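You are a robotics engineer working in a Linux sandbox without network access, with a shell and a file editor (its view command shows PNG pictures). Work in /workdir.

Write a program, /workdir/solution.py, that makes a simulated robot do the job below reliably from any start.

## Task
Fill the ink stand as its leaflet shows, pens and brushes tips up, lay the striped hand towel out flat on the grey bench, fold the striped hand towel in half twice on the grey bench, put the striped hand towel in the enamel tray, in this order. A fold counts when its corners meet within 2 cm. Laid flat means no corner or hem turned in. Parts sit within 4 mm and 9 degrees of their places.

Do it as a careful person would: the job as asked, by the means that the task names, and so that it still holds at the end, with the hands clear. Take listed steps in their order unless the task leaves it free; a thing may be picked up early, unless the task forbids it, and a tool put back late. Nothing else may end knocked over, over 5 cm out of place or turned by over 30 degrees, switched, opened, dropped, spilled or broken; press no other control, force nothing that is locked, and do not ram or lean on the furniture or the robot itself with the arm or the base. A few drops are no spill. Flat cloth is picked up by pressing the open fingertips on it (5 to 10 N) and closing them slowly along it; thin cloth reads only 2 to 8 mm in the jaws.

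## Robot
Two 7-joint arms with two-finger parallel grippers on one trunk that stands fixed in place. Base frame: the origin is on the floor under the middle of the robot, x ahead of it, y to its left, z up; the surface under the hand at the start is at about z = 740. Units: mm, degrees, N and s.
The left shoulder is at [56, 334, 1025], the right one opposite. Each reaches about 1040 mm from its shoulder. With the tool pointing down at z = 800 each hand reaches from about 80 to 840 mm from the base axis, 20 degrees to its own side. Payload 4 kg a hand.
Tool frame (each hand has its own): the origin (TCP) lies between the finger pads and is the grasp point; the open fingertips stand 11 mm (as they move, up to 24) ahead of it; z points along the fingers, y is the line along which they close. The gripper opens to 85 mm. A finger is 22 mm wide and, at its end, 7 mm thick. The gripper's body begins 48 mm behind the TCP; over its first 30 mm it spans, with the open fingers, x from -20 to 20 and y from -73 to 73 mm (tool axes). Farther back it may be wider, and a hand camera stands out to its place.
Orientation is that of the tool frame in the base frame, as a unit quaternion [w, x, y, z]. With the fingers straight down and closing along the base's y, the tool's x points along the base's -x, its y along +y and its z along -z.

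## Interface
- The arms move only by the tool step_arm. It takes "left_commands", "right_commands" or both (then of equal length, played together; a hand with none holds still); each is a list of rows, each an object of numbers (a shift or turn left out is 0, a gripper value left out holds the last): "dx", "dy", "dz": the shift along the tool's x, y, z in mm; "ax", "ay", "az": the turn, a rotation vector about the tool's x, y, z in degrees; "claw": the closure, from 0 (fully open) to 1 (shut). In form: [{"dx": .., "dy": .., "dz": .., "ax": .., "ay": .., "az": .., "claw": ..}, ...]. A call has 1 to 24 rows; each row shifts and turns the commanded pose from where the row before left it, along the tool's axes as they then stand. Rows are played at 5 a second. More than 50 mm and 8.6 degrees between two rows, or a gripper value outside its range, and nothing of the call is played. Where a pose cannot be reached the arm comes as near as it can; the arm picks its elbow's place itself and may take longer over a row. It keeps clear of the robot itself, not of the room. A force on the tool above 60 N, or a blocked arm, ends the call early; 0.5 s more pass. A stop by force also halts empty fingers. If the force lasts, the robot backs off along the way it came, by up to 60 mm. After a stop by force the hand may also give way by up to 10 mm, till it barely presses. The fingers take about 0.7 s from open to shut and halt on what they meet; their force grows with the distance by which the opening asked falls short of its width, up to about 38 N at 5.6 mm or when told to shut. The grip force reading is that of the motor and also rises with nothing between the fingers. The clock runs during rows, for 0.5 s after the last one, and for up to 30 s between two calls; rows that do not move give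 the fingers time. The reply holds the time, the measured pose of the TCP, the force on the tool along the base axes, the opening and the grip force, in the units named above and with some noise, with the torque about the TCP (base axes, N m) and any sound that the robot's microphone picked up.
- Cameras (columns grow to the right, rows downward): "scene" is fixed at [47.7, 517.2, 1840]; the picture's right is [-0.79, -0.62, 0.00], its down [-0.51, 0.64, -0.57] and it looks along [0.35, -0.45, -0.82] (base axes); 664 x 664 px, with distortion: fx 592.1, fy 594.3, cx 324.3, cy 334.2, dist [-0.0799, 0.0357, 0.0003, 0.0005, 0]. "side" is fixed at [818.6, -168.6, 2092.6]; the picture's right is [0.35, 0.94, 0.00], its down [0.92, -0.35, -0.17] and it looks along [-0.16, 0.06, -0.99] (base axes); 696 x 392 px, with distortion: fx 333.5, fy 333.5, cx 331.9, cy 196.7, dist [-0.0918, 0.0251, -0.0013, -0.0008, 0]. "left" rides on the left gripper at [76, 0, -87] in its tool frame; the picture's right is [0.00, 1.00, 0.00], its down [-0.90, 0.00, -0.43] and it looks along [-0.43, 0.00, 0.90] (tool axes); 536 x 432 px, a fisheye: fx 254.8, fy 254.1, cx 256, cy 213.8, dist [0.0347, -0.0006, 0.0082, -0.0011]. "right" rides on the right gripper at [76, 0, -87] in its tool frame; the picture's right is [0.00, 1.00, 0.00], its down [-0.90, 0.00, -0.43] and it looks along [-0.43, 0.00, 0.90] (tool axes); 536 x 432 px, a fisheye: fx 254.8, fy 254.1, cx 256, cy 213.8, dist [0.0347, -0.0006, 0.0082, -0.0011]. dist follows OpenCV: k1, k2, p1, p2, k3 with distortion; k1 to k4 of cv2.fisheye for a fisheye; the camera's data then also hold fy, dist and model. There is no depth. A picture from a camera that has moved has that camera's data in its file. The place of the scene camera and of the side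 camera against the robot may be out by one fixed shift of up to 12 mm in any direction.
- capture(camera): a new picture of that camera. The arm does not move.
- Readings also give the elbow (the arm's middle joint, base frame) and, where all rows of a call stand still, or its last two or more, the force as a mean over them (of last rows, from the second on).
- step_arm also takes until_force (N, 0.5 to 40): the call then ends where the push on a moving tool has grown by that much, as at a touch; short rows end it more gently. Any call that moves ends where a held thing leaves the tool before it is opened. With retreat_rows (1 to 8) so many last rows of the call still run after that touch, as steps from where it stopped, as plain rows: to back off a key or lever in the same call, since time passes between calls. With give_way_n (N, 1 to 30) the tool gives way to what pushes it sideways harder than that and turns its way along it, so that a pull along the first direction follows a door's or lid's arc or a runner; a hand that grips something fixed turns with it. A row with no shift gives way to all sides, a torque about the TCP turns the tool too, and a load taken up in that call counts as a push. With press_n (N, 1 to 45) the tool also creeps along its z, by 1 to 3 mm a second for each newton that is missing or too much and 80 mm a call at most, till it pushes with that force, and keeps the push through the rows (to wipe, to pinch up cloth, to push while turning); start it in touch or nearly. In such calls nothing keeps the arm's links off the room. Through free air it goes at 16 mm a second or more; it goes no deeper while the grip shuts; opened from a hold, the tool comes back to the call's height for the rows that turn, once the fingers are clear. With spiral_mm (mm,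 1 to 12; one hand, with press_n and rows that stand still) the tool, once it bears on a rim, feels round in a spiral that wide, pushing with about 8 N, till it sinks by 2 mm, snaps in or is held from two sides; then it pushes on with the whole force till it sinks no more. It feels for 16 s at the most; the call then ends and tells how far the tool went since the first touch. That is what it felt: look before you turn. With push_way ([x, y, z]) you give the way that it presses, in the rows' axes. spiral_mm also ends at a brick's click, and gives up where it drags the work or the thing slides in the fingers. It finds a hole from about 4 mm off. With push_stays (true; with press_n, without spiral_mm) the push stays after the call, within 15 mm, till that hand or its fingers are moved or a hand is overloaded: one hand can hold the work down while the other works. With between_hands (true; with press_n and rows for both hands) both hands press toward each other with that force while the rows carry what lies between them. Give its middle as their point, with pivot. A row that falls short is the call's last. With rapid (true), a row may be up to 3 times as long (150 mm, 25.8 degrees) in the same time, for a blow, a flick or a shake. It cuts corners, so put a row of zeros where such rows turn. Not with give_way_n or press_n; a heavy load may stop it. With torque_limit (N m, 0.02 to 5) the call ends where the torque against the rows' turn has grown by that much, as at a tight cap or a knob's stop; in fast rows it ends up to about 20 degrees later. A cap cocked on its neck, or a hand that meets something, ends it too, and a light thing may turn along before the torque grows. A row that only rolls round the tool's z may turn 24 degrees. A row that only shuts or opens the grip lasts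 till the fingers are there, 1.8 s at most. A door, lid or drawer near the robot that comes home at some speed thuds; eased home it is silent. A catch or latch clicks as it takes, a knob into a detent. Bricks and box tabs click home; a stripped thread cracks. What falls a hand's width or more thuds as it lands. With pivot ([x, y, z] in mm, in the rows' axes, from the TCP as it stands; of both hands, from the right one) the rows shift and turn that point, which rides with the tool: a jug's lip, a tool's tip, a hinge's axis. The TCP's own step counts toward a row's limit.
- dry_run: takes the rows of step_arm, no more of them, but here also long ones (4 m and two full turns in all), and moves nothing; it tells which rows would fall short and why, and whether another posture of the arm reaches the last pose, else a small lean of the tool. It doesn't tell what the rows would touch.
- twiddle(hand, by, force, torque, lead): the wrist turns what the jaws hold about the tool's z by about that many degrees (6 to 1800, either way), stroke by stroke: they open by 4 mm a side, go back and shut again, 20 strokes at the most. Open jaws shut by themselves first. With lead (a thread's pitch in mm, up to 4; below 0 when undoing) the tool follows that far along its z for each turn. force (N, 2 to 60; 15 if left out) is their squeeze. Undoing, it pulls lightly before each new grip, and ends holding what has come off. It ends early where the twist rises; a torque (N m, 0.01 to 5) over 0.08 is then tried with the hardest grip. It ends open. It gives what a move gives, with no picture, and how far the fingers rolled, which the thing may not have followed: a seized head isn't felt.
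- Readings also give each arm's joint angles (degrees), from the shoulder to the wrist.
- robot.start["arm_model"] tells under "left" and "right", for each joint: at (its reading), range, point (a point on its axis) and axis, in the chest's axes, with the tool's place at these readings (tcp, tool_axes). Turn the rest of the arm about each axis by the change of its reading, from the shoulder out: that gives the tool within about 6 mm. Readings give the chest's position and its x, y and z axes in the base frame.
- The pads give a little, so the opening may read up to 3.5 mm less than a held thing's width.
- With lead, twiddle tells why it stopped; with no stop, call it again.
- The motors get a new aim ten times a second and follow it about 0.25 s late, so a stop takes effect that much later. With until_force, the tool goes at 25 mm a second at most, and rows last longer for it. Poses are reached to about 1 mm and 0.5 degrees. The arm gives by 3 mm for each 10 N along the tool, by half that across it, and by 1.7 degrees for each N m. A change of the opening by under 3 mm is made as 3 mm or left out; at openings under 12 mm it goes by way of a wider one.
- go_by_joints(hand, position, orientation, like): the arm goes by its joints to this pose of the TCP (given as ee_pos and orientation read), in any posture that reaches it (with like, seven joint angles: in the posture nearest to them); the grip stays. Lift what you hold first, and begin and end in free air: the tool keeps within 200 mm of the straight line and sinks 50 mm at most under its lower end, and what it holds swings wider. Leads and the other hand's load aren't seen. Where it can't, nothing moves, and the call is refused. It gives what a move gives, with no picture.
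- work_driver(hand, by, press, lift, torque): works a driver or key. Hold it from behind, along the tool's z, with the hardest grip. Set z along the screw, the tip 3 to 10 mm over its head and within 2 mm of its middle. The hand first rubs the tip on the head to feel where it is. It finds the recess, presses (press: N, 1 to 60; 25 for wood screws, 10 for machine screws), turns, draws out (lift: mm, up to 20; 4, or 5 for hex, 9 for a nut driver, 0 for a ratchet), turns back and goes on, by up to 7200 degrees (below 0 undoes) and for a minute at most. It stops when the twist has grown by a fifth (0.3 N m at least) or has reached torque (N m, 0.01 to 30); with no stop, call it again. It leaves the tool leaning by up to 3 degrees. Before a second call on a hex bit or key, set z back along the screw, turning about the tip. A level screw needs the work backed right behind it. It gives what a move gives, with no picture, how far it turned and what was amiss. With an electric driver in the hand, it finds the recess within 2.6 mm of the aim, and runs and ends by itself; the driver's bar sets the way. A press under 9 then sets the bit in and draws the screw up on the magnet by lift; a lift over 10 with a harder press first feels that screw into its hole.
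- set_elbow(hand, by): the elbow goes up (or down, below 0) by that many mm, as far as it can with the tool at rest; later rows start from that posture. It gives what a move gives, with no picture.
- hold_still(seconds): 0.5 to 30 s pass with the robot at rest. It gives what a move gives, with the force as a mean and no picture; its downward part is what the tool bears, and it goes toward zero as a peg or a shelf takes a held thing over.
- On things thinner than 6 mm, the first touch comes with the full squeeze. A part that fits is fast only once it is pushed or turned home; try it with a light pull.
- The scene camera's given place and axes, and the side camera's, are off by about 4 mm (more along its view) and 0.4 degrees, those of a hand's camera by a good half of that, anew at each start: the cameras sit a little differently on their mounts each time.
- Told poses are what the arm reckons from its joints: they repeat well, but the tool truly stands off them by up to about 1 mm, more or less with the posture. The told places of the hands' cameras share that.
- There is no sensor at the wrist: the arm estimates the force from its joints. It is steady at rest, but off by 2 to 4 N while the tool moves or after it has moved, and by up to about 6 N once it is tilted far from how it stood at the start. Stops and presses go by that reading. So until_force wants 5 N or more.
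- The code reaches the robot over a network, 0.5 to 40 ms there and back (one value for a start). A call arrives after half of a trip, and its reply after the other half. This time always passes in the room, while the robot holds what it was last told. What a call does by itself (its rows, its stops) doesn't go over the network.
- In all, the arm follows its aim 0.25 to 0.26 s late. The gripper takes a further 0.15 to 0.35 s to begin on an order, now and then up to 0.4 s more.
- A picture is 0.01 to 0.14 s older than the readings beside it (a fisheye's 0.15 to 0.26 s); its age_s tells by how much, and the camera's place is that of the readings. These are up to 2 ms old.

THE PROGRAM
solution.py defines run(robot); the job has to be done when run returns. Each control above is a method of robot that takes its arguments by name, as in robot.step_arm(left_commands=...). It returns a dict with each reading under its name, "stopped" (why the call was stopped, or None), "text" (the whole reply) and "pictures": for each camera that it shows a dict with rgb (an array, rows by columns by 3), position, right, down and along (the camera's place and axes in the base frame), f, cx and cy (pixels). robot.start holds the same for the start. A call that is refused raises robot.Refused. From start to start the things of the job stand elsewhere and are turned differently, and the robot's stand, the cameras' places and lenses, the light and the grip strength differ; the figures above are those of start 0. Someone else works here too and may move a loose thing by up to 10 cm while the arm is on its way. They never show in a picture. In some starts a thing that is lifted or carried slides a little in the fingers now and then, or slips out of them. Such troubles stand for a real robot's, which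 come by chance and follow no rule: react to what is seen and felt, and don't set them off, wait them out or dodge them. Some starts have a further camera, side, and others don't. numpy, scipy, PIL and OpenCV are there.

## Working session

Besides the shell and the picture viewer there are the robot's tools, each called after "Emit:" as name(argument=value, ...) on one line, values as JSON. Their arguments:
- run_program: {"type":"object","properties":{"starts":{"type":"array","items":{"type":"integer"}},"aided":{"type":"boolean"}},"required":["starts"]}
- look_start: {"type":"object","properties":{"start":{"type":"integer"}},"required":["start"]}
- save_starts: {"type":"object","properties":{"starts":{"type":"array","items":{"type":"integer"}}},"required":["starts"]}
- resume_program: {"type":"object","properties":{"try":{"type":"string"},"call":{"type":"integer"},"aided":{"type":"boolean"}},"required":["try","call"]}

Start 0 reads:
t: 0.0
left_ee_pos: [448.9, 307.2, 1063.0]
left_orientation: [0.001, -0.002, 1.0, 0.0]
left_wrist_force: [0.0, 0.0, 0.0]
left_wrist_torque: [0.0, 0.0, 0.0]
left_gripper_width: 85.3
left_grasp_force: 0.1
left_joint angles: [-47.4, 39.4, -93.2, 89.2, 39.4, 92.6, 135.3]
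left_elbow: [227.8, 531.0, 1353.9]
right_ee_pos: [445.7, -113.3, 1060.2]
right_orientation: [0.001, -0.001, 1.0, 0.0]
right_wrist_force: [0.0, 0.0, 0.0]
right_wrist_torque: [0.0, 0.0, 0.0]
right_gripper_width: 85.3
right_grasp_force: 0.0
right_joint angles: [6.2, 21.8, -34.3, 80.8, 12.3, 81.0, 139.7]
right_elbow: [213.1, -320.0, 1416.8]
chest position: [-0.0, 0.0, 1024.8]
chest axes: [[1.0, 0.0004, 0.0], [-0.0004, 1.0, 0.0], [0.0, 0.0, 1.0]]
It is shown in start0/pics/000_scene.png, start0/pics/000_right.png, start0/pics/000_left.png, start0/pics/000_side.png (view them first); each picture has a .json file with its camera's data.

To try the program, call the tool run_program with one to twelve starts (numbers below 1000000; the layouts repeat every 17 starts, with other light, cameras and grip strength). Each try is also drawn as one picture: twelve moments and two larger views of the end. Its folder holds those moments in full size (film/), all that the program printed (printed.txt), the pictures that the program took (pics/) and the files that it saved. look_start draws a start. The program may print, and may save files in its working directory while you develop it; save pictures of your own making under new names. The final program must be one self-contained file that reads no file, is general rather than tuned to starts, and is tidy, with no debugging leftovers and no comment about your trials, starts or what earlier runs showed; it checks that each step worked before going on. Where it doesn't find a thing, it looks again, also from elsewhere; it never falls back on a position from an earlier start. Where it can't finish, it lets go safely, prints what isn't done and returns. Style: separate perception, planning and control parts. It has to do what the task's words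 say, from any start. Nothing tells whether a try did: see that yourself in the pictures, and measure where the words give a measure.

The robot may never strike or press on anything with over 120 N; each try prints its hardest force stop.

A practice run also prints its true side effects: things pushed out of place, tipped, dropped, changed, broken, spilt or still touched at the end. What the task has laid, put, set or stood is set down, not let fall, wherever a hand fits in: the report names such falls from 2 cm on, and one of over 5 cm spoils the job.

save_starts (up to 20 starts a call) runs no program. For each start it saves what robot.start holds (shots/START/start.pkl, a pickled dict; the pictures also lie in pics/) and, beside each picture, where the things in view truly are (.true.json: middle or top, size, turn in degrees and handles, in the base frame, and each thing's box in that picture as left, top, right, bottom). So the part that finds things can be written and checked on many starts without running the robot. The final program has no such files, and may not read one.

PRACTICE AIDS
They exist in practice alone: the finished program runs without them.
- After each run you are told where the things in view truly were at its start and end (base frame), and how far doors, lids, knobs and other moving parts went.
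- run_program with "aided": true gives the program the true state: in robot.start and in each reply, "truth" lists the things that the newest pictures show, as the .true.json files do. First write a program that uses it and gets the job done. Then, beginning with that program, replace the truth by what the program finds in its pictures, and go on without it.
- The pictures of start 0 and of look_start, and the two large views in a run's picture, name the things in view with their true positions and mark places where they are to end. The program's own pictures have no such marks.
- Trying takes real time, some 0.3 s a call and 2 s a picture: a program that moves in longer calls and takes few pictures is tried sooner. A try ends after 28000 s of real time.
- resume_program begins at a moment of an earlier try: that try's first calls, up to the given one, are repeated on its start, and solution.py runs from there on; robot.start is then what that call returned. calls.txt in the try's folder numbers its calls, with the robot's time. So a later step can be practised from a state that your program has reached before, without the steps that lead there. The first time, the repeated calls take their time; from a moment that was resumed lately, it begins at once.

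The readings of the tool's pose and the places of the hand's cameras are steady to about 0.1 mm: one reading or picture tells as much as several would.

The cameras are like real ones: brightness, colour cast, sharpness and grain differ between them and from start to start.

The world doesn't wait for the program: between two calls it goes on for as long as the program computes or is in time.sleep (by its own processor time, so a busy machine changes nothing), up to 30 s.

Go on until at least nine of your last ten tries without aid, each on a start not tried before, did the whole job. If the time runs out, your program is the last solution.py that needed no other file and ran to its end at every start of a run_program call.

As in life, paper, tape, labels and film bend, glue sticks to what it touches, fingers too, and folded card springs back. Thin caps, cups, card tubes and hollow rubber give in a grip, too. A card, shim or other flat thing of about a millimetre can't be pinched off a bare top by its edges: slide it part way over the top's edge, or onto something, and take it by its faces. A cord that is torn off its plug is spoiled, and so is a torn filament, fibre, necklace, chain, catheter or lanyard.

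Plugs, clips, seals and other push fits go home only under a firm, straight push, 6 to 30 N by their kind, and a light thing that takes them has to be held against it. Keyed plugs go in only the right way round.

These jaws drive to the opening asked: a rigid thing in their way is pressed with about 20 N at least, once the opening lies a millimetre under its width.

```bash
cd /workdir; ls -laR . | head -60; nproc; free -g; python3 -c "import numpy, scipy, cv2, PIL; print(numpy.__version__, scipy.__version__, cv2.__version__, PIL.__version__)"; python3 --version
```

```text
.:
total 16
drwxr-xr-x  4 agent agent 4096 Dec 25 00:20 .
drwxr-xr-x 22 root  root  4096 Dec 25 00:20 ..
drwxr-xr-x  2 agent agent 4096 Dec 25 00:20 pics
drwxr-xr-x  3 agent agent 4096 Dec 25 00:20 start0

./pics:
total 8
drwxr-xr-x 2 agent agent 4096 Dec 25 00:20 .
drwxr-xr-x 4 agent agent 4096 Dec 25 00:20 ..

./start0:
total 12
drwxr-xr-x 3 agent agent 4096 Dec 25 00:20 .
drwxr-xr-x 4 agent agent 4096 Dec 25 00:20 ..
drwxr-xr-x 2 agent agent 4096 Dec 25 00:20 pics

./start0/pics:
total 1656
drwxr-xr-x 2 agent agent   4096 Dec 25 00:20 .
drwxr-xr-x 3 agent agent   4096 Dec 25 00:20 ..
-rw-r--r-- 1 agent agent    270 Jan  1  1970 000_left.json
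-rw-r--r-- 1 agent agent 348095 Jan  1  1970 000_left.png
-rw-r--r-- 1 agent agent    270 Jan  1  1970 000_right.json
-rw-r--r-- 1 agent agent 381566 Jan  1  1970 000_right.png
-rw-r--r-- 1 agent agent    272 Jan  1  1970 000_scene.json
-rw-r--r-- 1 agent agent 606444 Jan  1  1970 000_scene.png
-rw-r--r-- 1 agent agent    276 Jan  1  1970 000_side.json
-rw-r--r-- 1 agent agent 326208 Jan  1  1970 000_side.png
2
               total        used        free      shared  buff/cache   available
Mem:               3           0           3           0           0           3
Swap:              0           0           0
2.3.5 1.16.1 4.12.0 12.3.0
Python 3.13.15
```

View /workdir/start0/pics/000_scene.png

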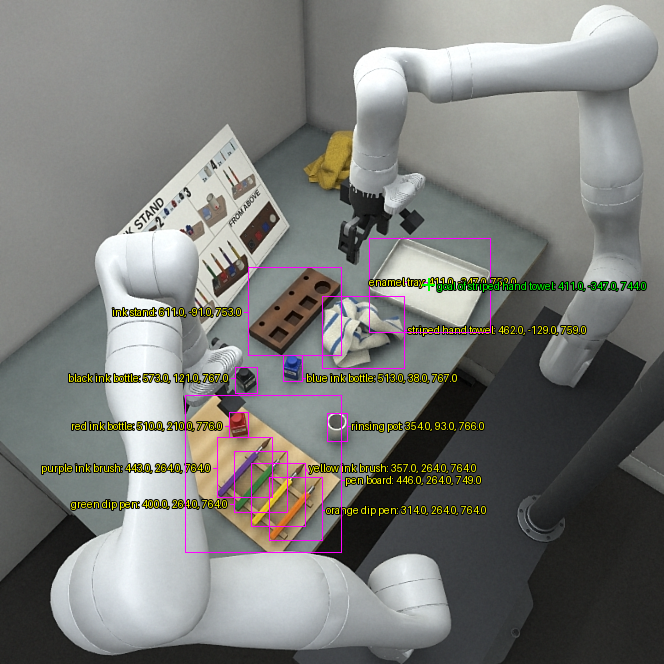

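View /workdir/start0/pics/000_right.png

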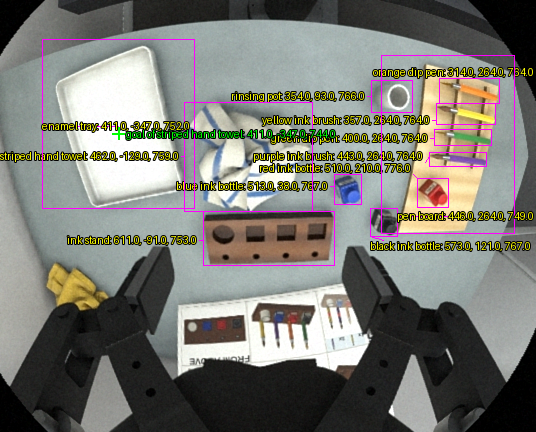

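View /workdir/start0/pics/000_left.png

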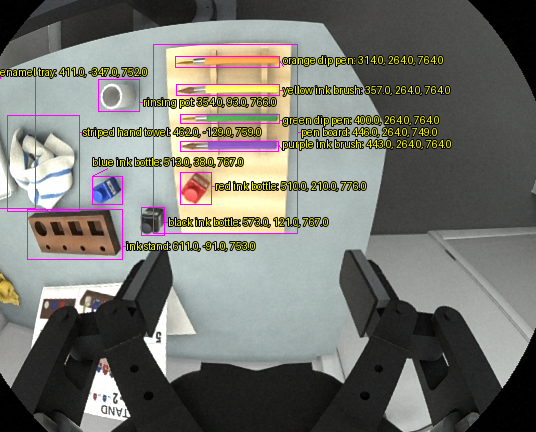

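View /workdir/start0/pics/000_side.png

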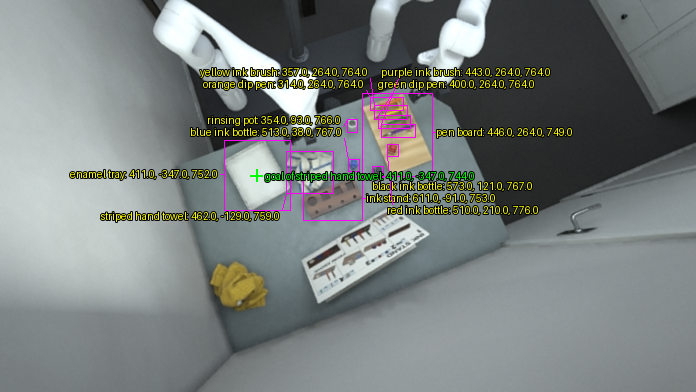

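Emit:
save_starts(starts=[0,1,2,3,4,5,6,7,8,9,10,11,12,13,14,15,16])

```text
shots/0: start.pkl, pics/000_scene.true.json, pics/000_right.true.json, pics/000_left.true.json, pics/000_side.true.json
shots/1: start.pkl, pics/000_scene.true.json, pics/000_right.true.json, pics/000_left.true.json, pics/000_side.true.json
shots/2: start.pkl, pics/000_scene.true.json, pics/000_right.true.json, pics/000_left.true.json, pics/000_side.true.json
shots/3: start.pkl, pics/000_scene.true.json, pics/000_right.true.json, pics/000_left.true.json, pics/000_side.true.json
shots/4: start.pkl, pics/000_scene.true.json, pics/000_right.true.json, pics/000_left.true.json, pics/000_side.true.json
shots/5: start.pkl, pics/000_scene.true.json, pics/000_right.true.json, pics/000_left.true.json, pics/000_side.true.json
shots/6: start.pkl, pics/000_scene.true.json, pics/000_right.true.json, pics/000_left.true.json, pics/000_side.true.json
shots/7: start.pkl, pics/000_scene.true.json, pics/000_right.true.json, pics/000_left.true.json, pics/000_side.true.json
shots/8: start.pkl, pics/000_scene.true.json, pics/000_right.true.json, pics/000_left.true.json, pics/000_side.true.json
shots/9: start.pkl, pics/000_scene.true.json, pics/000_right.true.json, pics/000_left.true.json, pics/000_side.true.json
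shots/10: start.pkl, pics/000_scene.true.json, pics/000_right.true.json, pics/000_left.true.json, pics/000_side.true.json
shots/11: start.pkl, pics/000_scene.true.json, pics/000_right.true.json, pics/000_left.true.json, pics/000_side.true.json
shots/12: start.pkl, pics/000_scene.true.json, pics/000_right.true.json, pics/000_left.true.json, pics/000_side.true.json
shots/13: start.pkl, pics/000_scene.true.json, pics/000_right.true.json, pics/000_left.true.json, pics/000_side.true.json
shots/14: start.pkl, pics/000_scene.true.json, pics/000_right.true.json, pics/000_left.true.json, pics/000_side.true.json
shots/15: start.pkl, pics/000_scene.true.json, pics/000_right.true.json, pics/000_left.true.json, pics/000_side.true.json
shots/16: start.pkl, pics/000_scene.true.json, pics/000_right.true.json, pics/000_left.true.json, pics/000_side.true.json
```

```bash
cd /workdir; cat start0/pics/*.json
```

```text
{"position": [374.0, 306.1, 1149.5], "right": [-0.0032, 1.0, 0.0009], "down": [0.9013, 0.0025, 0.4333], "along": [0.4332, 0.0022, -0.9013], "f": 254.8, "cx": 256.0, "cy": 213.8, "fy": 254.1, "dist": [0.0347, -0.0006, 0.0082, -0.0011], "model": "fisheye", "age_s": 0.217}{"position": [371.4, -114.2, 1146.8], "right": [-0.0028, 1.0, 0.0018], "down": [0.901, 0.0016, 0.4337], "along": [0.4337, 0.0028, -0.9011], "f": 254.8, "cx": 256.0, "cy": 213.8, "fy": 254.1, "dist": [0.0347, -0.0006, 0.0082, -0.0011], "model": "fisheye", "age_s": 0.176}{"position": [47.7, 517.2, 1840.0], "right": [-0.7857, -0.6186, 0.0], "down": [-0.5071, 0.6441, -0.5727], "along": [0.3543, -0.45, -0.8198], "f": 592.1, "cx": 324.3, "cy": 334.2, "fy": 594.3, "dist": [-0.0799, 0.0357, 0.0003, 0.0005, 0], "model": "radial", "age_s": 0.033}{"position": [818.6, -168.6, 2092.6], "right": [0.3545, 0.9351, 0.0], "down":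 [0.9217, -0.3494, -0.1682], "along": [-0.1573, 0.0596, -0.9857], "f": 333.5, "cx": 331.9, "cy": 196.7, "fy": 333.5, "dist": [-0.0918, 0.0251, -0.0013, -0.0008, 0], "model": "radial", "age_s": 0.041}
```

```bash
cd /workdir; ls shots/0 shots/0/pics; cat shots/0/pics/000_scene.true.json; echo; python3 -c "
import pickle, pprint
d=pickle.load(open('shots/0/start.pkl','rb'))
for k,v in d.items():
    if k=='pictures':
        for c,p in v.items(): print(c,{a:(b if a!='rgb' else b.shape) for a,b in p.items()})
    else: print(k, v)
"
```

```text
shots/0:
pics
start.pkl

shots/0/pics:
000_left.json
000_left.png
000_left.true.json
000_right.json
000_right.png
000_right.true.json
000_scene.json
000_scene.png
000_scene.true.json
000_side.json
000_side.png
000_side.true.json
{"time_s": 0.0, "things": [{"name": "ink stand", "centre": [611.0, -91.0, 753.0], "size": [224.0, 92.0, 26.0], "yaw": -88.0, "tilt": 0, "foot_top_z": [740.0, 766.0], "box": [248, 267, 341, 355]}, {"name": "black ink bottle", "centre": [573.0, 121.0, 767.0], "size": [32.0, 32.0, 55.0], "yaw": 173.0, "tilt": 0, "foot_top_z": [740.0, 795.0], "box": [235, 367, 257, 393]}, {"name": "red ink bottle", "centre": [510.0, 210.0, 776.0], "size": [32.0, 32.0, 55.0], "yaw": 140.0, "tilt": 0, "foot_top_z": [749.0, 804.0], "box": [229, 412, 248, 437]}, {"name": "blue ink bottle", "centre": [513.0, 38.0, 767.0], "size": [32.0, 32.0, 55.0], "yaw": 111.0, "tilt": 0, "foot_top_z": [740.0, 795.0], "box": [283, 355, 302, 381]}, {"name": "rinsing pot", "centre": [354.0, 93.0, 766.0], "size": [38.0, 38.0, 52.0], "yaw": 96.0, "tilt": 0, "foot_top_z": [740.0, 792.0], "box": [327, 413, 347, 441]}, {"name": "green dip pen", "centre": [400.0, 264.0, 764.0], "size": [13.0, 11.0, 150.0], "yaw": 0.0, "tilt": 90, "foot_top_z": [755.0, 772.0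], "box": [234, 451, 287, 512]}, {"name": "orange dip pen", "centre": [314.0, 264.0, 764.0], "size": [13.0, 11.0, 150.0], "yaw": 0.0, "tilt": 90, "foot_top_z": [755.0, 772.0], "box": [269, 477, 322, 540]}, {"name": "purple ink brush", "centre": [443.0, 264.0, 764.0], "size": [13.0, 11.0, 150.0], "yaw": 0.0, "tilt": 90, "foot_top_z": [755.0, 772.0], "box": [217, 437, 272, 497]}, {"name": "yellow ink brush", "centre": [357.0, 264.0, 764.0], "size": [13.0, 11.0, 150.0], "yaw": 0.0, "tilt": 90, "foot_top_z": [755.0, 772.0], "box": [251, 463, 305, 526]}, {"name": "striped hand towel", "centre": [462.0, -129.0, 759.0], "corners": [[378.0, -187.0, 748.0], [540.0, -206.0, 741.0], [554.0, -129.0, 753.0], [446.0, -28.0, 753.0]], "top_z": 813.0, "own_corners": [[419.0, -226.0, 741.0], [402.0, -89.0, 741.0], [450.0, -117.0, 813.0], [540.0, -206.0, 741.0]], "lies_open": 0.27, "box": [322, 296, 404, 368]}, {"name": "grey bench", "top": [636.0, -66.0, 740.0], "size": [1180.0, 760.0], "yaw": -90.0}, {"name": "towel tray", "top": [411.0, -347.0, 744.0], "size": [184.0, 234.0], "yaw": -81.0}, {"name": "pen board", "centre": [446.0, 264.0, 749.0], "size": [190.0, 320.0, 18.0], "yaw": -90.0, "tilt": 0, "foot_top_z": [740.0, 758.0], "box": [185, 395, 341, 552]}, {"name": "enamel tray", "centre": [411.0, -347.0, 752.0], "size": [190.0, 240.0, 25.0], "yaw": -81.0, "tilt": 0, "foot_top_z": [740.0, 765.0], "box": [369, 238, 490, 332]}]}
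stopped None
text t: 0.0
left_ee_pos: [448.9, 307.2, 1063.0]
left_orientation: [0.001, -0.002, 1.0, 0.0]
left_wrist_force: [0.0, 0.0, 0.0]
left_wrist_torque: [0.0, 0.0, 0.0]
left_gripper_width: 85.3
left_grasp_force: 0.1
left_joint angles: [-47.4, 39.4, -93.2, 89.2, 39.4, 92.6, 135.3]
left_elbow: [227.8, 531.0, 1353.9]
right_ee_pos: [445.7, -113.3, 1060.2]
right_orientation: [0.001, -0.001, 1.0, 0.0]
right_wrist_force: [0.0, 0.0, 0.0]
right_wrist_torque: [0.0, 0.0, 0.0]
right_gripper_width: 85.3
right_grasp_force: 0.0
right_joint angles: [6.2, 21.8, -34.3, 80.8, 12.3, 81.0, 139.7]
right_elbow: [213.1, -320.0, 1416.8]
chest position: [-0.0, 0.0, 1024.8]
chest axes: [[1.0, 0.0004, 0.0], [-0.0004, 1.0, 0.0], [0.0, 0.0, 1.0]]
t 0.0
left_ee_pos [448.9, 307.2, 1063.0]
left_orientation [0.001, -0.002, 1.0, 0.0]
left_wrist_force [0.0, 0.0, 0.0]
left_wrist_torque [0.0, 0.0, 0.0]
left_gripper_width 85.3
left_grasp_force 0.1
left_joint angles [-47.4, 39.4, -93.2, 89.2, 39.4, 92.6, 135.3]
left_elbow [227.8, 531.0, 1353.9]
right_ee_pos [445.7, -113.3, 1060.2]
right_orientation [0.001, -0.001, 1.0, 0.0]
right_wrist_force [0.0, 0.0, 0.0]
right_wrist_torque [0.0, 0.0, 0.0]
right_gripper_width 85.3
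right_grasp_force 0.0
right_joint angles [6.2, 21.8, -34.3, 80.8, 12.3, 81.0, 139.7]
right_elbow [213.1, -320.0, 1416.8]
chest position [-0.0, 0.0, 1024.8]
chest axes [[1.0, 0.0004, 0.0], [-0.0004, 1.0, 0.0], [0.0, 0.0, 1.0]]
scene {'position': array([  47.7,  517.2, 1840. ]), 'right': array([-0.7857, -0.6186,  0.    ]), 'down': array([-0.5071,  0.6441, -0.5727]), 'along': array([ 0.3543, -0.45  , -0.8198]), 'f': 592.1, 'cx': 324.3, 'cy': 334.2, 'fy': 594.3, 'dist': array([-0.0799,  0.0357,  0.0003,  0.0005,  0.    ]), 'model': 'radial', 'age_s': 0.033, 'rgb': (664, 664, 3)}
right {'position': array([ 371.4, -114.2, 1146.8]), 'right': array([-0.0028,  1.    ,  0.0018]), 'down': array([0.901 , 0.0016, 0.4337]), 'along': array([ 0.4337,  0.0028, -0.9011]), 'f': 254.8, 'cx': 256.0, 'cy': 213.8, 'fy': 254.1, 'dist': array([ 0.0347, -0.0006,  0.0082, -0.0011]), 'model': 'fisheye', 'age_s': 0.176, 'rgb': (432, 536, 3)}
left {'position': array([ 374. ,  306.1, 1149.5]), 'right': array([-3.2e-03,  1.0e+00,  9.0e-04]), 'down': array([0.9013, 0.0025, 0.4333]), 'along': array([ 0.4332,  0.0022, -0.9013]), 'f': 254.8, 'cx': 256.0, 'cy': 213.8, 'fy': 254.1, 'dist': array([ 0.0347, -0.0006,  0.0082, -0.0011]), 'model': 'fisheye', 'age_s': 0.217, 'rgb': (432, 536, 3)}
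side {'position': array([ 818.6, -168.6, 2092.6]), 'right': array([0.3545, 0.9351, 0.    ]), 'down': array([ 0.9217, -0.3494, -0.1682]), 'along': array([-0.1573,  0.0596, -0.9857]), 'f': 333.5, 'cx': 331.9, 'cy': 196.7, 'fy': 333.5, 'dist': array([-0.0918,  0.0251, -0.0013, -0.0008,  0.    ]), 'model': 'radial', 'age_s': 0.041, 'rgb': (392, 696, 3)}
arm_model {'left': {'at': [-47.41, 39.38, -93.18, 89.18, 39.41, 92.57, 135.34], 'range': [[-175.0, 175.0], [-126.0, 126.0], [-175.0, 175.0], [2.0, 145.0], [-175.0, 175.0], [-117.0, 117.0], [-175.0, 175.0]], 'point': [[60.0, 330.0, -128.4], [56.0, 333.6, 0.0], [141.7, 436.2, 162.6], [228.4, 531.1, 329.3], [373.3, 381.7, 342.9], [448.6, 307.4, 347.8], [448.7, 307.2, 180.4]], 'axis': [[0.0, 0.0, -1.0], [-0.7362, 0.6767, 0.0], [0.4294, 0.4671, 0.7729], [0.5631, 0.5306, -0.6335], [0.7121, -0.7006, 0.0462], [0.7013, 0.7129, 0.0009], [0.0016, -0.0004, -1.0]], 'slides': [False, False, False, False, False, False, False], 'tcp': [449.0, 307.1, 38.3], 'tool_axes': [[-1.0, -0.0023, -0.0016], [-0.0023, 1.0, -0.0004], [0.0016, -0.0004, -1.0]]}, 'right': {'at': [6.16, 21.79, -34.26, 80.81, 12.27, 81.02, 139.73], 'range': [[-175.0, 175.0], [-126.0, 126.0], [-175.0, 175.0], [2.0, 145.0], [-175.0, 175.0], [-117.0, 117.0], [-175.0, 175.0]], 'point': [[60.0, -330.0, -128.4], [60.6, -335.3, 0.0], [138.9, -333.3, 195.3], [212.7, -320.0, 392.0], [365.6, -181.7, 361.1], [445.2, -113.8, 344.7], [445.4, -113.6, 177.3]], 'axis': [[0.0, 0.0, 1.0], [-0.1074, 0.9942, 0.0], [-0.3691, -0.0399, -0.9285], [-0.6084, 0.7656, 0.209], [-0.7525, -0.6402, 0.1547], [-0.6481, 0.7615, -0.0009], [-0.0017, -0.0002, 1.0]], 'slides': [False, False, False, False, False, False, False], 'tcp': [445.7, -113.6, 35.2], 'tool_axes': [[-1.0, -0.0022, -0.0017], [-0.0022, 1.0, 0.0002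], [0.0017, 0.0002, -1.0]]}}
```

```bash
cd /workdir; mkdir -p v; python3 -c "
from PIL import Image
import numpy as np, pickle
ims=[]
for s in range(17):
    d=pickle.load(open(f'shots/{s}/start.pkl','rb'))
    print(s,{c:(p['rgb'].shape,p['model'],round(p['f']),np.round(p['position']).tolist()) for c,p in d['pictures'].items()}, d['left_ee_pos'], d['right_ee_pos'], d['chest position'])
    ims.append(Image.fromarray(d['pictures']['scene']['rgb']))
for k in range(3):
    W=Image.new('RGB',(664*3,664*2))
    for i,im in enumerate(ims[k*6:k*6+6]): W.paste(im,(664*(i%3),664*(i//3)))
    W.save(f'v/sc{k}.png')
"
```

```text
0 {'scene': ((664, 664, 3), 'radial', 592, [48.0, 517.0, 1840.0]), 'right': ((432, 536, 3), 'fisheye', 255, [371.0, -114.0, 1147.0]), 'left': ((432, 536, 3), 'fisheye', 255, [374.0, 306.0, 1150.0]), 'side': ((392, 696, 3), 'radial', 334, [819.0, -169.0, 2093.0])} [448.9, 307.2, 1063.0] [445.7, -113.3, 1060.2] [-0.0, 0.0, 1024.8]
1 {'scene': ((664, 664, 3), 'radial', 746, [843.0, 1060.0, 1808.0]), 'right': ((432, 536, 3), 'fisheye', 255, [435.0, -185.0, 1131.0]), 'left': ((432, 536, 3), 'fisheye', 255, [423.0, 218.0, 1104.0]), 'side': ((392, 696, 3), 'radial', 321, [202.0, 167.0, 2024.0])} [497.7, 217.1, 1017.6] [510.2, -186.1, 1044.3] [-0.0, -0.0, 1024.8]
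2 {'scene': ((664, 664, 3), 'radial', 549, [831.0, 816.0, 1616.0]), 'right': ((432, 536, 3), 'fisheye', 255, [367.0, -128.0, 1136.0]), 'left': ((432, 536, 3), 'fisheye', 255, [380.0, 296.0, 1163.0]), 'side': ((392, 696, 3), 'radial', 318, [197.0, 267.0, 2024.0])} [455.1, 297.3, 1076.1] [441.7, -126.0, 1048.4] [0.0, 0.1, 1024.8]
3 {'scene': ((664, 664, 3), 'radial', 821, [563.0, 1250.0, 1677.0]), 'right': ((432, 536, 3), 'fisheye', 255, [360.0, -147.0, 1173.0]), 'left': ((432, 536, 3), 'fisheye', 255, [388.0, 286.0, 1168.0]), 'side': ((392, 696, 3), 'radial', 358, [-25.0, 460.0, 1853.0])} [462.5, 285.7, 1080.8] [434.9, -148.3, 1086.3] [-0.1, 0.0, 1024.9]
4 {'scene': ((664, 664, 3), 'radial', 493, [909.0, 788.0, 1622.0]), 'right': ((432, 536, 3), 'fisheye', 255, [363.0, -144.0, 1142.0]), 'left': ((432, 536, 3), 'fisheye', 255, [400.0, 262.0, 1117.0]), 'side': ((392, 696, 3), 'radial', 425, [92.0, 916.0, 1236.0])} [474.7, 263.4, 1030.3] [437.2, -143.1, 1055.6] [0.1, 0.0, 1024.8]
5 {'scene': ((664, 664, 3), 'radial', 821, [130.0, 1214.0, 2269.0]), 'right': ((432, 536, 3), 'fisheye', 255, [346.0, -185.0, 1160.0]), 'left': ((432, 536, 3), 'fisheye', 255, [420.0, 221.0, 1089.0]), 'side': ((392, 696, 3), 'radial', 482, [124.0, 37.0, 2022.0])} [496.7, 222.0, 1002.9] [421.4, -184.2, 1072.7] [0.0, -0.0, 1024.7]
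6 {'scene': ((664, 664, 3), 'radial', 624, [178.0, 474.0, 1874.0]), 'right': ((432, 536, 3), 'fisheye', 255, [445.0, -150.0, 1099.0]), 'left': ((432, 536, 3), 'fisheye', 255, [384.0, 289.0, 1159.0]), 'side': ((392, 696, 3), 'radial', 413, [686.0, 53.0, 2083.0])} [460.5, 288.3, 1072.0] [522.5, -149.1, 1012.3] [-0.0, -0.0, 1024.8]
7 {'scene': ((664, 664, 3), 'radial', 688, [70.0, 422.0, 1798.0]), 'right': ((432, 536, 3), 'fisheye', 255, [390.0, -280.0, 1141.0]), 'left': ((432, 536, 3), 'fisheye', 255, [440.0, 176.0, 1075.0]), 'side': ((392, 696, 3), 'radial', 306, [819.0, -573.0, 2016.0])} [514.3, 176.0, 987.9] [465.5, -281.3, 1054.1] [0.1, -0.0, 1024.9]
8 {'scene': ((664, 664, 3), 'radial', 578, [839.0, 556.0, 1880.0]), 'right': ((432, 536, 3), 'fisheye', 255, [374.0, -92.0, 1119.0]), 'left': ((432, 536, 3), 'fisheye', 255, [413.0, 240.0, 1144.0]), 'side': ((392, 696, 3), 'radial', 479, [231.0, -6.0, 2030.0])} [488.6, 238.2, 1057.7] [450.4, -92.9, 1032.3] [-0.1, 0.0, 1024.7]
9 {'scene': ((664, 664, 3), 'radial', 821, [-150.0, 438.0, 2143.0]), 'right': ((432, 536, 3), 'fisheye', 255, [338.0, -204.0, 1164.0]), 'left': ((432, 536, 3), 'fisheye', 255, [356.0, 161.0, 1173.0]), 'side': ((392, 696, 3), 'radial', 502, [155.0, -300.0, 2052.0])} [430.4, 162.5, 1086.4] [411.7, -203.3, 1077.4] [0.0, -0.0, 1024.9]
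10 {'scene': ((664, 664, 3), 'radial', 596, [16.0, 495.0, 1823.0]), 'right': ((432, 536, 3), 'fisheye', 255, [442.0, -161.0, 1111.0]), 'left': ((432, 536, 3), 'fisheye', 255, [386.0, 286.0, 1099.0]), 'side': ((392, 696, 3), 'radial', 502, [148.0, -360.0, 2035.0])} [463.0, 286.0, 1012.5] [519.3, -159.7, 1023.8] [0.1, 0.1, 1024.8]
11 {'scene': ((664, 664, 3), 'radial', 755, [236.0, 922.0, 2032.0]), 'right': ((432, 536, 3), 'fisheye', 255, [356.0, -156.0, 1163.0]), 'left': ((432, 536, 3), 'fisheye', 255, [336.0, 201.0, 1165.0]), 'side': ((392, 696, 3), 'radial', 470, [365.0, -247.0, 2101.0])} [412.3, 201.9, 1078.8] [433.1, -154.8, 1075.9] [-0.1, -0.0, 1025.0]
12 {'scene': ((664, 664, 3), 'radial', 605, [606.0, 557.0, 1861.0]), 'right': ((432, 536, 3), 'fisheye', 255, [452.0, -260.0, 1082.0]), 'left': ((432, 536, 3), 'fisheye', 255, [346.0, 179.0, 1159.0]), 'side': ((392, 696, 3), 'radial', 411, [238.0, 905.0, 1284.0])} [423.1, 179.4, 1072.5] [529.1, -259.8, 995.7] [-0.0, -0.0, 1024.7]
13 {'scene': ((664, 664, 3), 'radial', 821, [631.0, 1051.0, 1868.0]), 'right': ((432, 536, 3), 'fisheye', 255, [349.0, -178.0, 1173.0]), 'left': ((432, 536, 3), 'fisheye', 255, [415.0, 236.0, 1131.0]), 'side': ((392, 696, 3), 'radial', 465, [-104.0, 833.0, 1119.0])} [489.2, 236.6, 1044.5] [422.8, -179.0, 1086.2] [-0.0, 0.0, 1024.7]
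14 {'scene': ((664, 664, 3), 'radial', 724, [851.0, 883.0, 2047.0]), 'right': ((432, 536, 3), 'fisheye', 255, [450.0, -136.0, 1079.0]), 'left': ((432, 536, 3), 'fisheye', 255, [411.0, 243.0, 1144.0]), 'side': ((392, 696, 3), 'radial', 502, [-1071.0, 1666.0, 1324.0])} [485.7, 242.0, 1057.7] [525.4, -137.0, 992.0] [0.0, -0.0, 1024.7]
15 {'scene': ((664, 664, 3), 'radial', 545, [926.0, 733.0, 1754.0]), 'right': ((432, 536, 3), 'fisheye', 255, [364.0, -143.0, 1169.0]), 'left': ((432, 536, 3), 'fisheye', 255, [373.0, 307.0, 1165.0]), 'side': ((392, 696, 3), 'radial', 502, [52.0, 1193.0, 2279.0])} [447.9, 308.4, 1078.7] [437.8, -142.0, 1082.1] [0.1, -0.1, 1024.8]
16 {'scene': ((664, 664, 3), 'radial', 339, [8.0, -13.0, 1471.0]), 'right': ((432, 536, 3), 'fisheye', 255, [368.0, -119.0, 1154.0]), 'left': ((432, 536, 3), 'fisheye', 255, [422.0, 217.0, 1143.0]), 'side': ((392, 696, 3), 'radial', 297, [733.0, -387.0, 2061.0])} [498.5, 216.1, 1056.4] [444.4, -119.3, 1067.2] [-0.0, -0.0, 1024.9]
```

View /workdir/v/sc0.png

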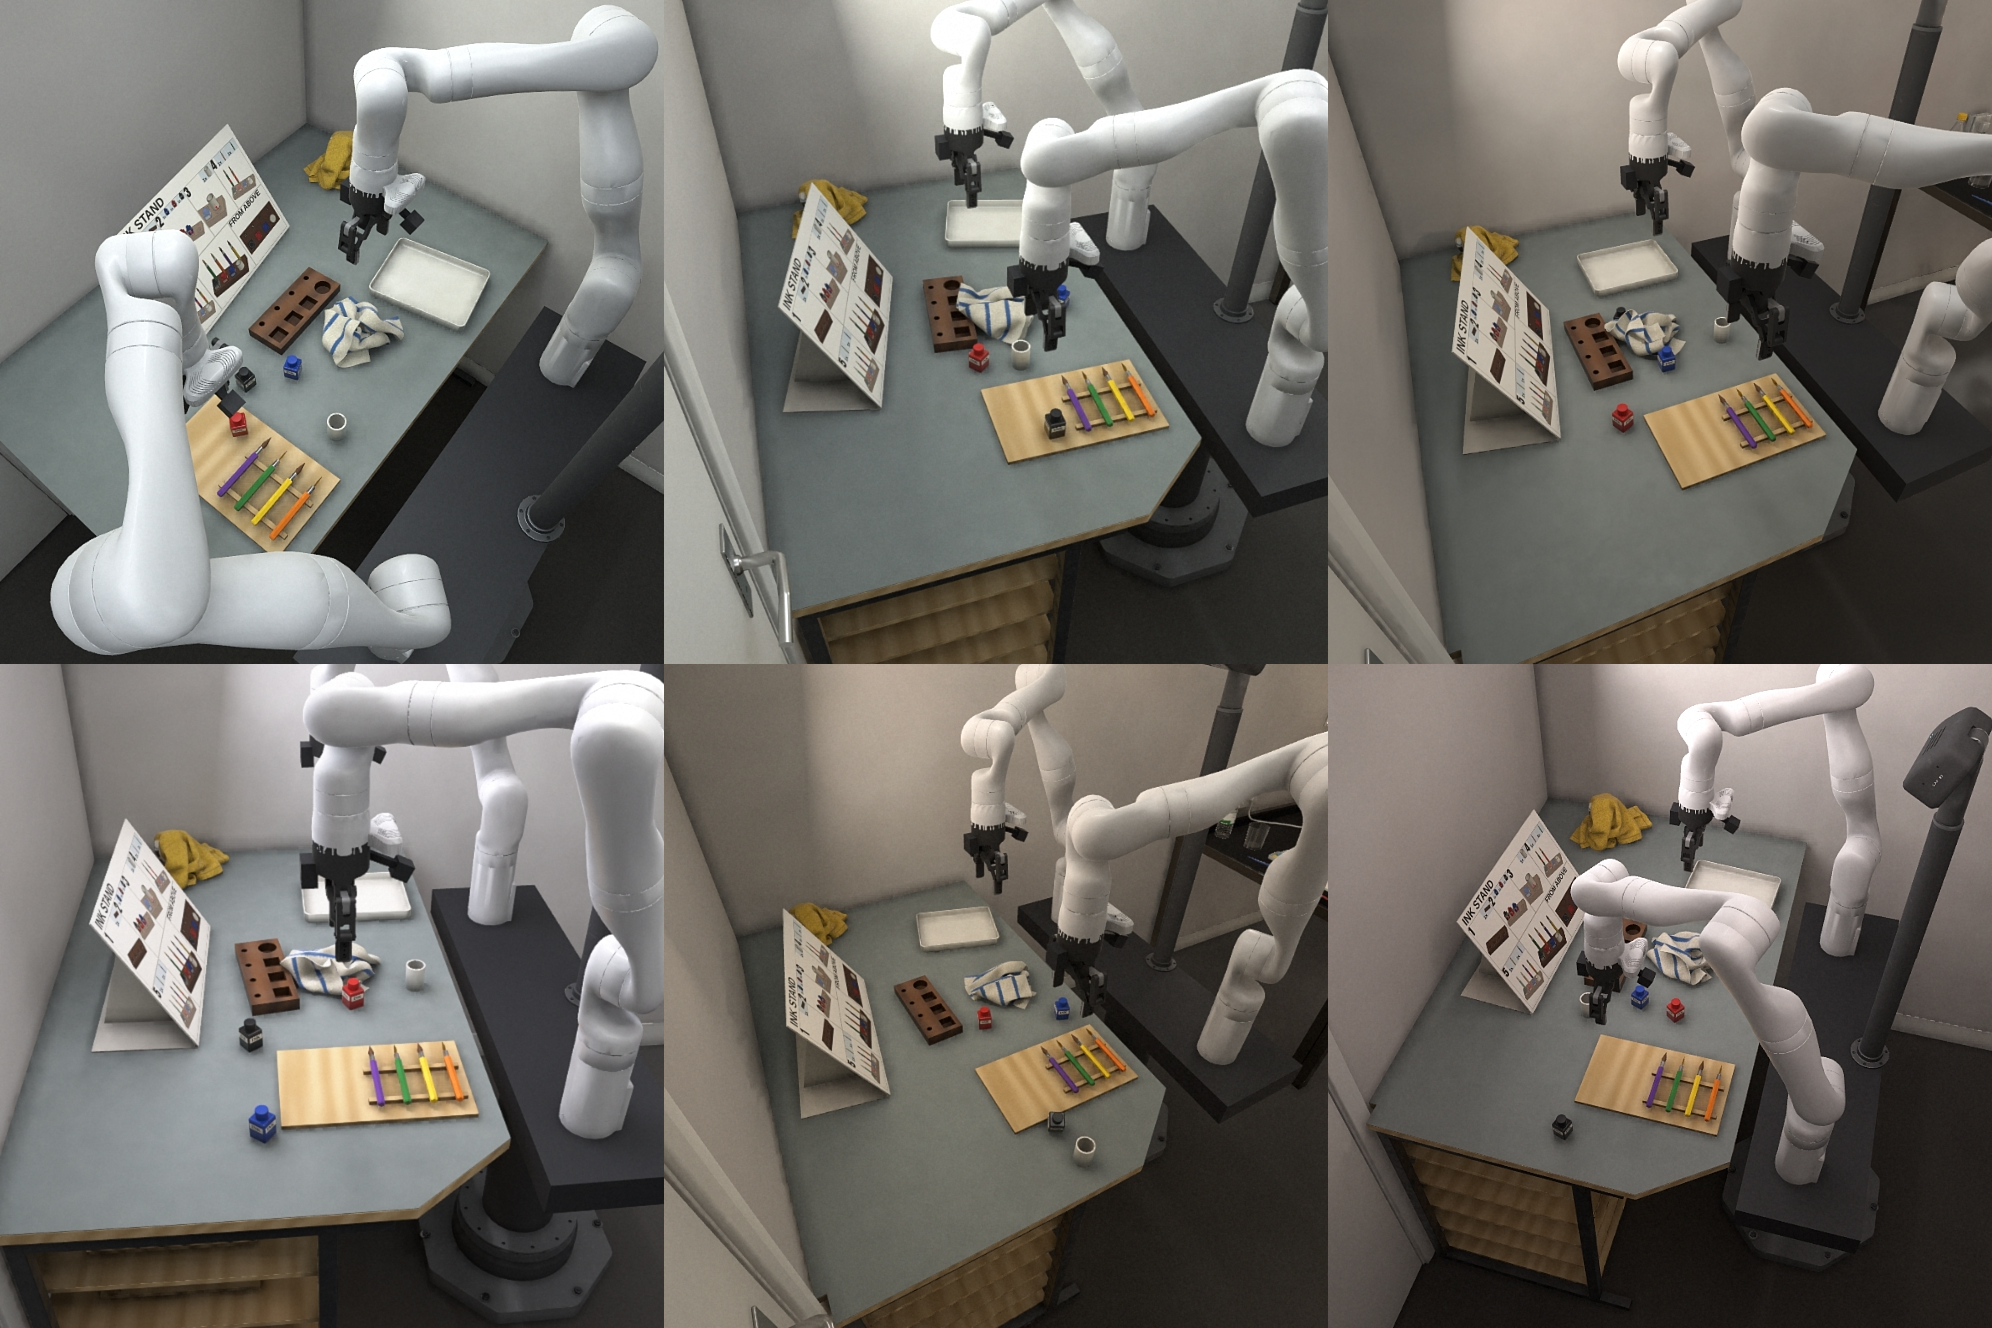

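```bash
cd /workdir; python3 -c "
from PIL import Image
import numpy as np, pickle, json
ims=[]
for s in range(17):
    d=pickle.load(open(f'shots/{s}/start.pkl','rb'))
    ims.append(Image.fromarray(d['pictures']['right']['rgb']))
    T={}
    for c in ['scene','left','right','side']:
        for t in json.load(open(f'shots/{s}/pics/000_{c}.true.json'))['things']: T[t['name']]=t
    print('---',s)
    o=[]
    for n,t in T.items():
        p=t.get('centre',t.get('top'))
        if n=='striped hand towel': o.append(f'towel {[int(a) for a in p]} top {t[\"top_z\"]} open {t[\"lies_open\"]}')
        elif n in('towel tray',): pass
        else: o.append(f'{n.replace(\" ink\",\"\")} {[int(a) for a in p]} {t.get(\"yaw\"):.0f}'+(f' T{t[\"tilt\"]}' if t.get('tilt') not in (0,90,None) else '')+(str(t['size']) if n in ('ink stand','enamel tray','grey bench','pen board') and s<4 else ''))
    print('; '.join(o))
W=Image.new('RGB',(536*3,432*3))
for i,im in enumerate(ims[:9]): W.paste(im,(536*(i%3),432*(i//3)))
W.save('v/r0.png')
W=Image.new('RGB',(536*3,432*3))
for i,im in enumerate(ims[9:]): W.paste(im,(536*(i%3),432*(i//3)))
W.save('v/r1.png')
"
```

```text
--- 0
ink stand [611, -91, 753] -88[224.0, 92.0, 26.0]; black bottle [573, 121, 767] 173; red bottle [510, 210, 776] 140; blue bottle [513, 38, 767] 111; rinsing pot [354, 93, 766] 96; green dip pen [400, 264, 764] 0; orange dip pen [314, 264, 764] 0; purple brush [443, 264, 764] 0; yellow brush [357, 264, 764] 0; towel [462, -129, 759] top 813.0 open 0.27; grey bench [636, -66, 740] -90[1180.0, 760.0]; pen board [446, 264, 749] -90[190.0, 320.0, 18.0]; enamel tray [411, -347, 752] -81[190.0, 240.0, 25.0]
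--- 1
ink stand [559, -173, 753] -97[224.0, 92.0, 26.0]; black bottle [459, 220, 776] 89; red bottle [541, -1, 767] -51; blue bottle [310, -133, 767] -135; rinsing pot [458, 20, 766] -59; green dip pen [356, 172, 764] -1; orange dip pen [270, 174, 764] -1; purple brush [399, 171, 764] -1; yellow brush [313, 173, 764] -1; towel [446, -133, 765] top 804.0 open 0.28; grey bench [586, -166, 740] -90[1180.0, 760.0]; pen board [402, 171, 749] -91[190.0, 320.0, 18.0]; ink stand leaflet [797, -168, 873] -105; enamel tray [360, -486, 752] -107[190.0, 240.0, 25.0]
--- 2
ink stand [582, -105, 753] -89[224.0, 92.0, 26.0]; black bottle [495, -174, 767] 141; red bottle [601, 122, 767] 116; blue bottle [451, -1, 767] -92; rinsing pot [290, -40, 766] -84; green dip pen [350, 214, 764] 0; orange dip pen [264, 214, 764] 0; purple brush [393, 214, 764] 0; yellow brush [307, 214, 764] 0; towel [450, -105, 763] top 805.0 open 0.24; grey bench [586, -116, 740] -90[1180.0, 760.0]; pen board [396, 214, 749] -90[190.0, 320.0, 18.0]; ink stand leaflet [782, -113, 873] -101; enamel tray [396, -401, 752] -91[190.0, 240.0, 25.0]
--- 3
ink stand [569, -115, 753] -81[224.0, 92.0, 26.0]; black bottle [601, 91, 767] -55; red bottle [404, -17, 767] -155; blue bottle [585, 316, 767] -38; rinsing pot [276, -66, 766] -177; green dip pen [350, 214, 764] 0; orange dip pen [264, 214, 764] 0; purple brush [393, 214, 764] 0; yellow brush [307, 214, 764] 0; towel [433, -120, 761] top 805.0 open 0.3; grey bench [586, -116, 740] -90[1180.0, 760.0]; pen board [396, 214, 749] -90[190.0, 320.0, 18.0]; ink stand leaflet [787, -122, 873] -91; enamel tray [356, -422, 752] -91[190.0, 240.0, 25.0]
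--- 4
ink stand [629, -116, 753] -87; black bottle [526, 336, 771] -30 T18; red bottle [519, -4, 767] 71; blue bottle [328, 55, 767] -20; rinsing pot [515, 418, 766] 74; green dip pen [400, 214, 764] 0; orange dip pen [314, 214, 764] 0; purple brush [443, 214, 764] 0; yellow brush [357, 214, 764] 0; towel [403, -103, 761] top 808.0 open 0.28; grey bench [636, -116, 740] -90; pen board [446, 214, 749] -90; enamel tray [410, -418, 752] -106
--- 5
ink stand [595, -133, 753] -91; black bottle [555, 386, 767] -17; red bottle [404, 14, 767] 55; blue bottle [496, -1, 767] -21; rinsing pot [605, 59, 766] -117; green dip pen [350, 214, 764] 0; orange dip pen [264, 214, 764] 0; purple brush [393, 214, 764] 0; yellow brush [307, 214, 764] 0; towel [421, -167, 760] top 809.0 open 0.28; grey bench [586, -116, 740] -90; pen board [396, 214, 749] -90; enamel tray [364, -427, 752] -93
--- 6
ink stand [588, -126, 753] -93; black bottle [444, 257, 776] 50; red bottle [328, 42, 767] -32; blue bottle [447, 371, 767] 6; rinsing pot [479, -71, 766] -72; green dip pen [350, 214, 764] 0; orange dip pen [264, 214, 764] 0; purple brush [393, 214, 764] 0; yellow brush [307, 214, 764] 0; towel [438, -164, 757] top 793.0 open 0.26; grey bench [586, -116, 740] -90; pen board [396, 214, 749] -90; ink stand leaflet [823, -106, 873] -89; enamel tray [385, -402, 752] -105
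--- 7
ink stand [574, -222, 753] -86; black bottle [687, 35, 767] 56; red bottle [446, 246, 767] 120; blue bottle [557, -28, 767] 144; rinsing pot [432, -104, 766] 32; green dip pen [350, 114, 764] 0; orange dip pen [264, 114, 764] 0; purple brush [393, 114, 764] 0; yellow brush [307, 114, 764] 0; towel [393, -174, 763] top 810.0 open 0.24; grey bench [586, -216, 740] -90; pen board [396, 114, 749] -90; enamel tray [376, -530, 752] -92; ink stand leaflet [818, -223, 873] -87
--- 8
ink stand [689, -97, 753] -109; black bottle [626, 167, 776] 43; red bottle [747, 168, 767] 107; blue bottle [570, 15, 767] -106; rinsing pot [509, 58, 766] -49; green dip pen [450, 214, 764] 0; orange dip pen [364, 214, 764] 0; purple brush [493, 214, 764] 0; yellow brush [407, 214, 764] 0; towel [506, -53, 758] top 797.0 open 0.29; grey bench [686, -116, 740] -90; pen board [496, 214, 749] -90; enamel tray [465, -421, 752] -87
--- 9
ink stand [560, -227, 753] -87; black bottle [508, 185, 776] -24; red bottle [551, -45, 767] -92; blue bottle [470, -67, 767] 56; rinsing pot [342, -33, 766] 155; green dip pen [350, 114, 764] 0; orange dip pen [264, 114, 764] 0; purple brush [393, 114, 764] 0; yellow brush [307, 114, 764] 0; towel [393, -183, 760] top 802.0 open 0.25; grey bench [586, -216, 740] -90; pen board [396, 114, 749] -90; enamel tray [384, -496, 752] -101
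--- 10
ink stand [568, -124, 753] -103; black bottle [429, 71, 756] -97; red bottle [565, 74, 767] -21; blue bottle [645, 76, 767] 1; rinsing pot [322, -20, 766] -167; green dip pen [350, 214, 764] 0; orange dip pen [264, 214, 764] 0; purple brush [393, 214, 764] 0; yellow brush [307, 214, 764] 0; towel [375, -88, 760] top 806.0 open 0.34; grey bench [586, -116, 740] -90; pen board [396, 214, 749] -90; ink stand leaflet [790, -86, 873] -91; enamel tray [401, -427, 752] -98
--- 11
ink stand [573, -140, 753] -103; black bottle [708, 122, 767] 176; red bottle [535, 140, 776] -122; blue bottle [587, 68, 767] 63; rinsing pot [325, 352, 766] -106; green dip pen [350, 214, 764] 0; orange dip pen [264, 214, 764] 0; purple brush [393, 214, 764] 0; yellow brush [307, 214, 764] 0; towel [353, -84, 760] top 821.0 open 0.26; grey bench [586, -116, 740] -90; pen board [396, 214, 749] -90; enamel tray [357, -412, 752] -80; ink stand leaflet [799, -137, 873] -101
--- 12
ink stand [623, -165, 753] -69; black bottle [591, 140, 776] 116; red bottle [540, 236, 776] -74; blue bottle [592, -7, 767] -11; rinsing pot [654, 29, 766] 82; green dip pen [400, 164, 764] 0; orange dip pen [314, 164, 764] 0; purple brush [443, 164, 764] 0; yellow brush [357, 164, 764] 0; towel [462, -104, 760] top 797.0 open 0.33; grey bench [636, -166, 740] -90; pen board [446, 164, 749] -90; enamel tray [419, -461, 752] -103; ink stand leaflet [844, -142, 873] -94
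--- 13
ink stand [580, -144, 753] -93; red bottle [375, 297, 767] 40; blue bottle [456, -1, 767] -131; rinsing pot [632, 158, 766] 169; green dip pen [350, 164, 764] 0; orange dip pen [264, 164, 764] 0; purple brush [393, 164, 764] 0; yellow brush [307, 164, 764] 0; towel [461, -130, 768] top 831.0 open 0.27; grey bench [586, -166, 740] -90; pen board [396, 164, 749] -90
--- 14
ink stand [558, -126, 753] -83; black bottle [425, 54, 767] -86; red bottle [486, 359, 756] 1; blue bottle [596, 103, 767] -174; rinsing pot [532, 232, 775] -121; green dip pen [350, 214, 764] 0; orange dip pen [264, 214, 764] 0; purple brush [393, 214, 764] 0; yellow brush [307, 214, 764] 0; towel [357, -59, 759] top 801.0 open 0.27; grey bench [586, -116, 740] -90; ink stand leaflet [800, -123, 873] -85; pen board [396, 214, 749] -90; enamel tray [365, -411, 752] -93
--- 15
ink stand [677, -92, 753] -103; black bottle [648, 216, 776] -166; red bottle [654, 301, 776] 132; blue bottle [670, 128, 767] 129; rinsing pot [595, 82, 766] 118; green dip pen [452, 270, 764] -1; orange dip pen [366, 270, 764] -1; purple brush [495, 269, 764] -1; yellow brush [409, 270, 764] -1; towel [549, -81, 761] top 798.0 open 0.26; grey bench [686, -66, 740] -90; pen board [498, 269, 749] -91; enamel tray [484, -349, 752] -89
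--- 16
ink stand [594, -109, 753] -92; black bottle [471, -50, 767] 149; red bottle [723, 132, 767] 99; blue bottle [621, 173, 767] -66; rinsing pot [463, 31, 766] -92; green dip pen [350, 214, 764] 0; orange dip pen [264, 214, 764] 0; purple brush [393, 214, 764] 0; yellow brush [307, 214, 764] 0; towel [456, -114, 762] top 810.0 open 0.21; grey bench [586, -116, 740] -90; pen board [396, 214, 749] -90; ink stand leaflet [808, -145, 873] -89; enamel tray [362, -401, 752] -92
```

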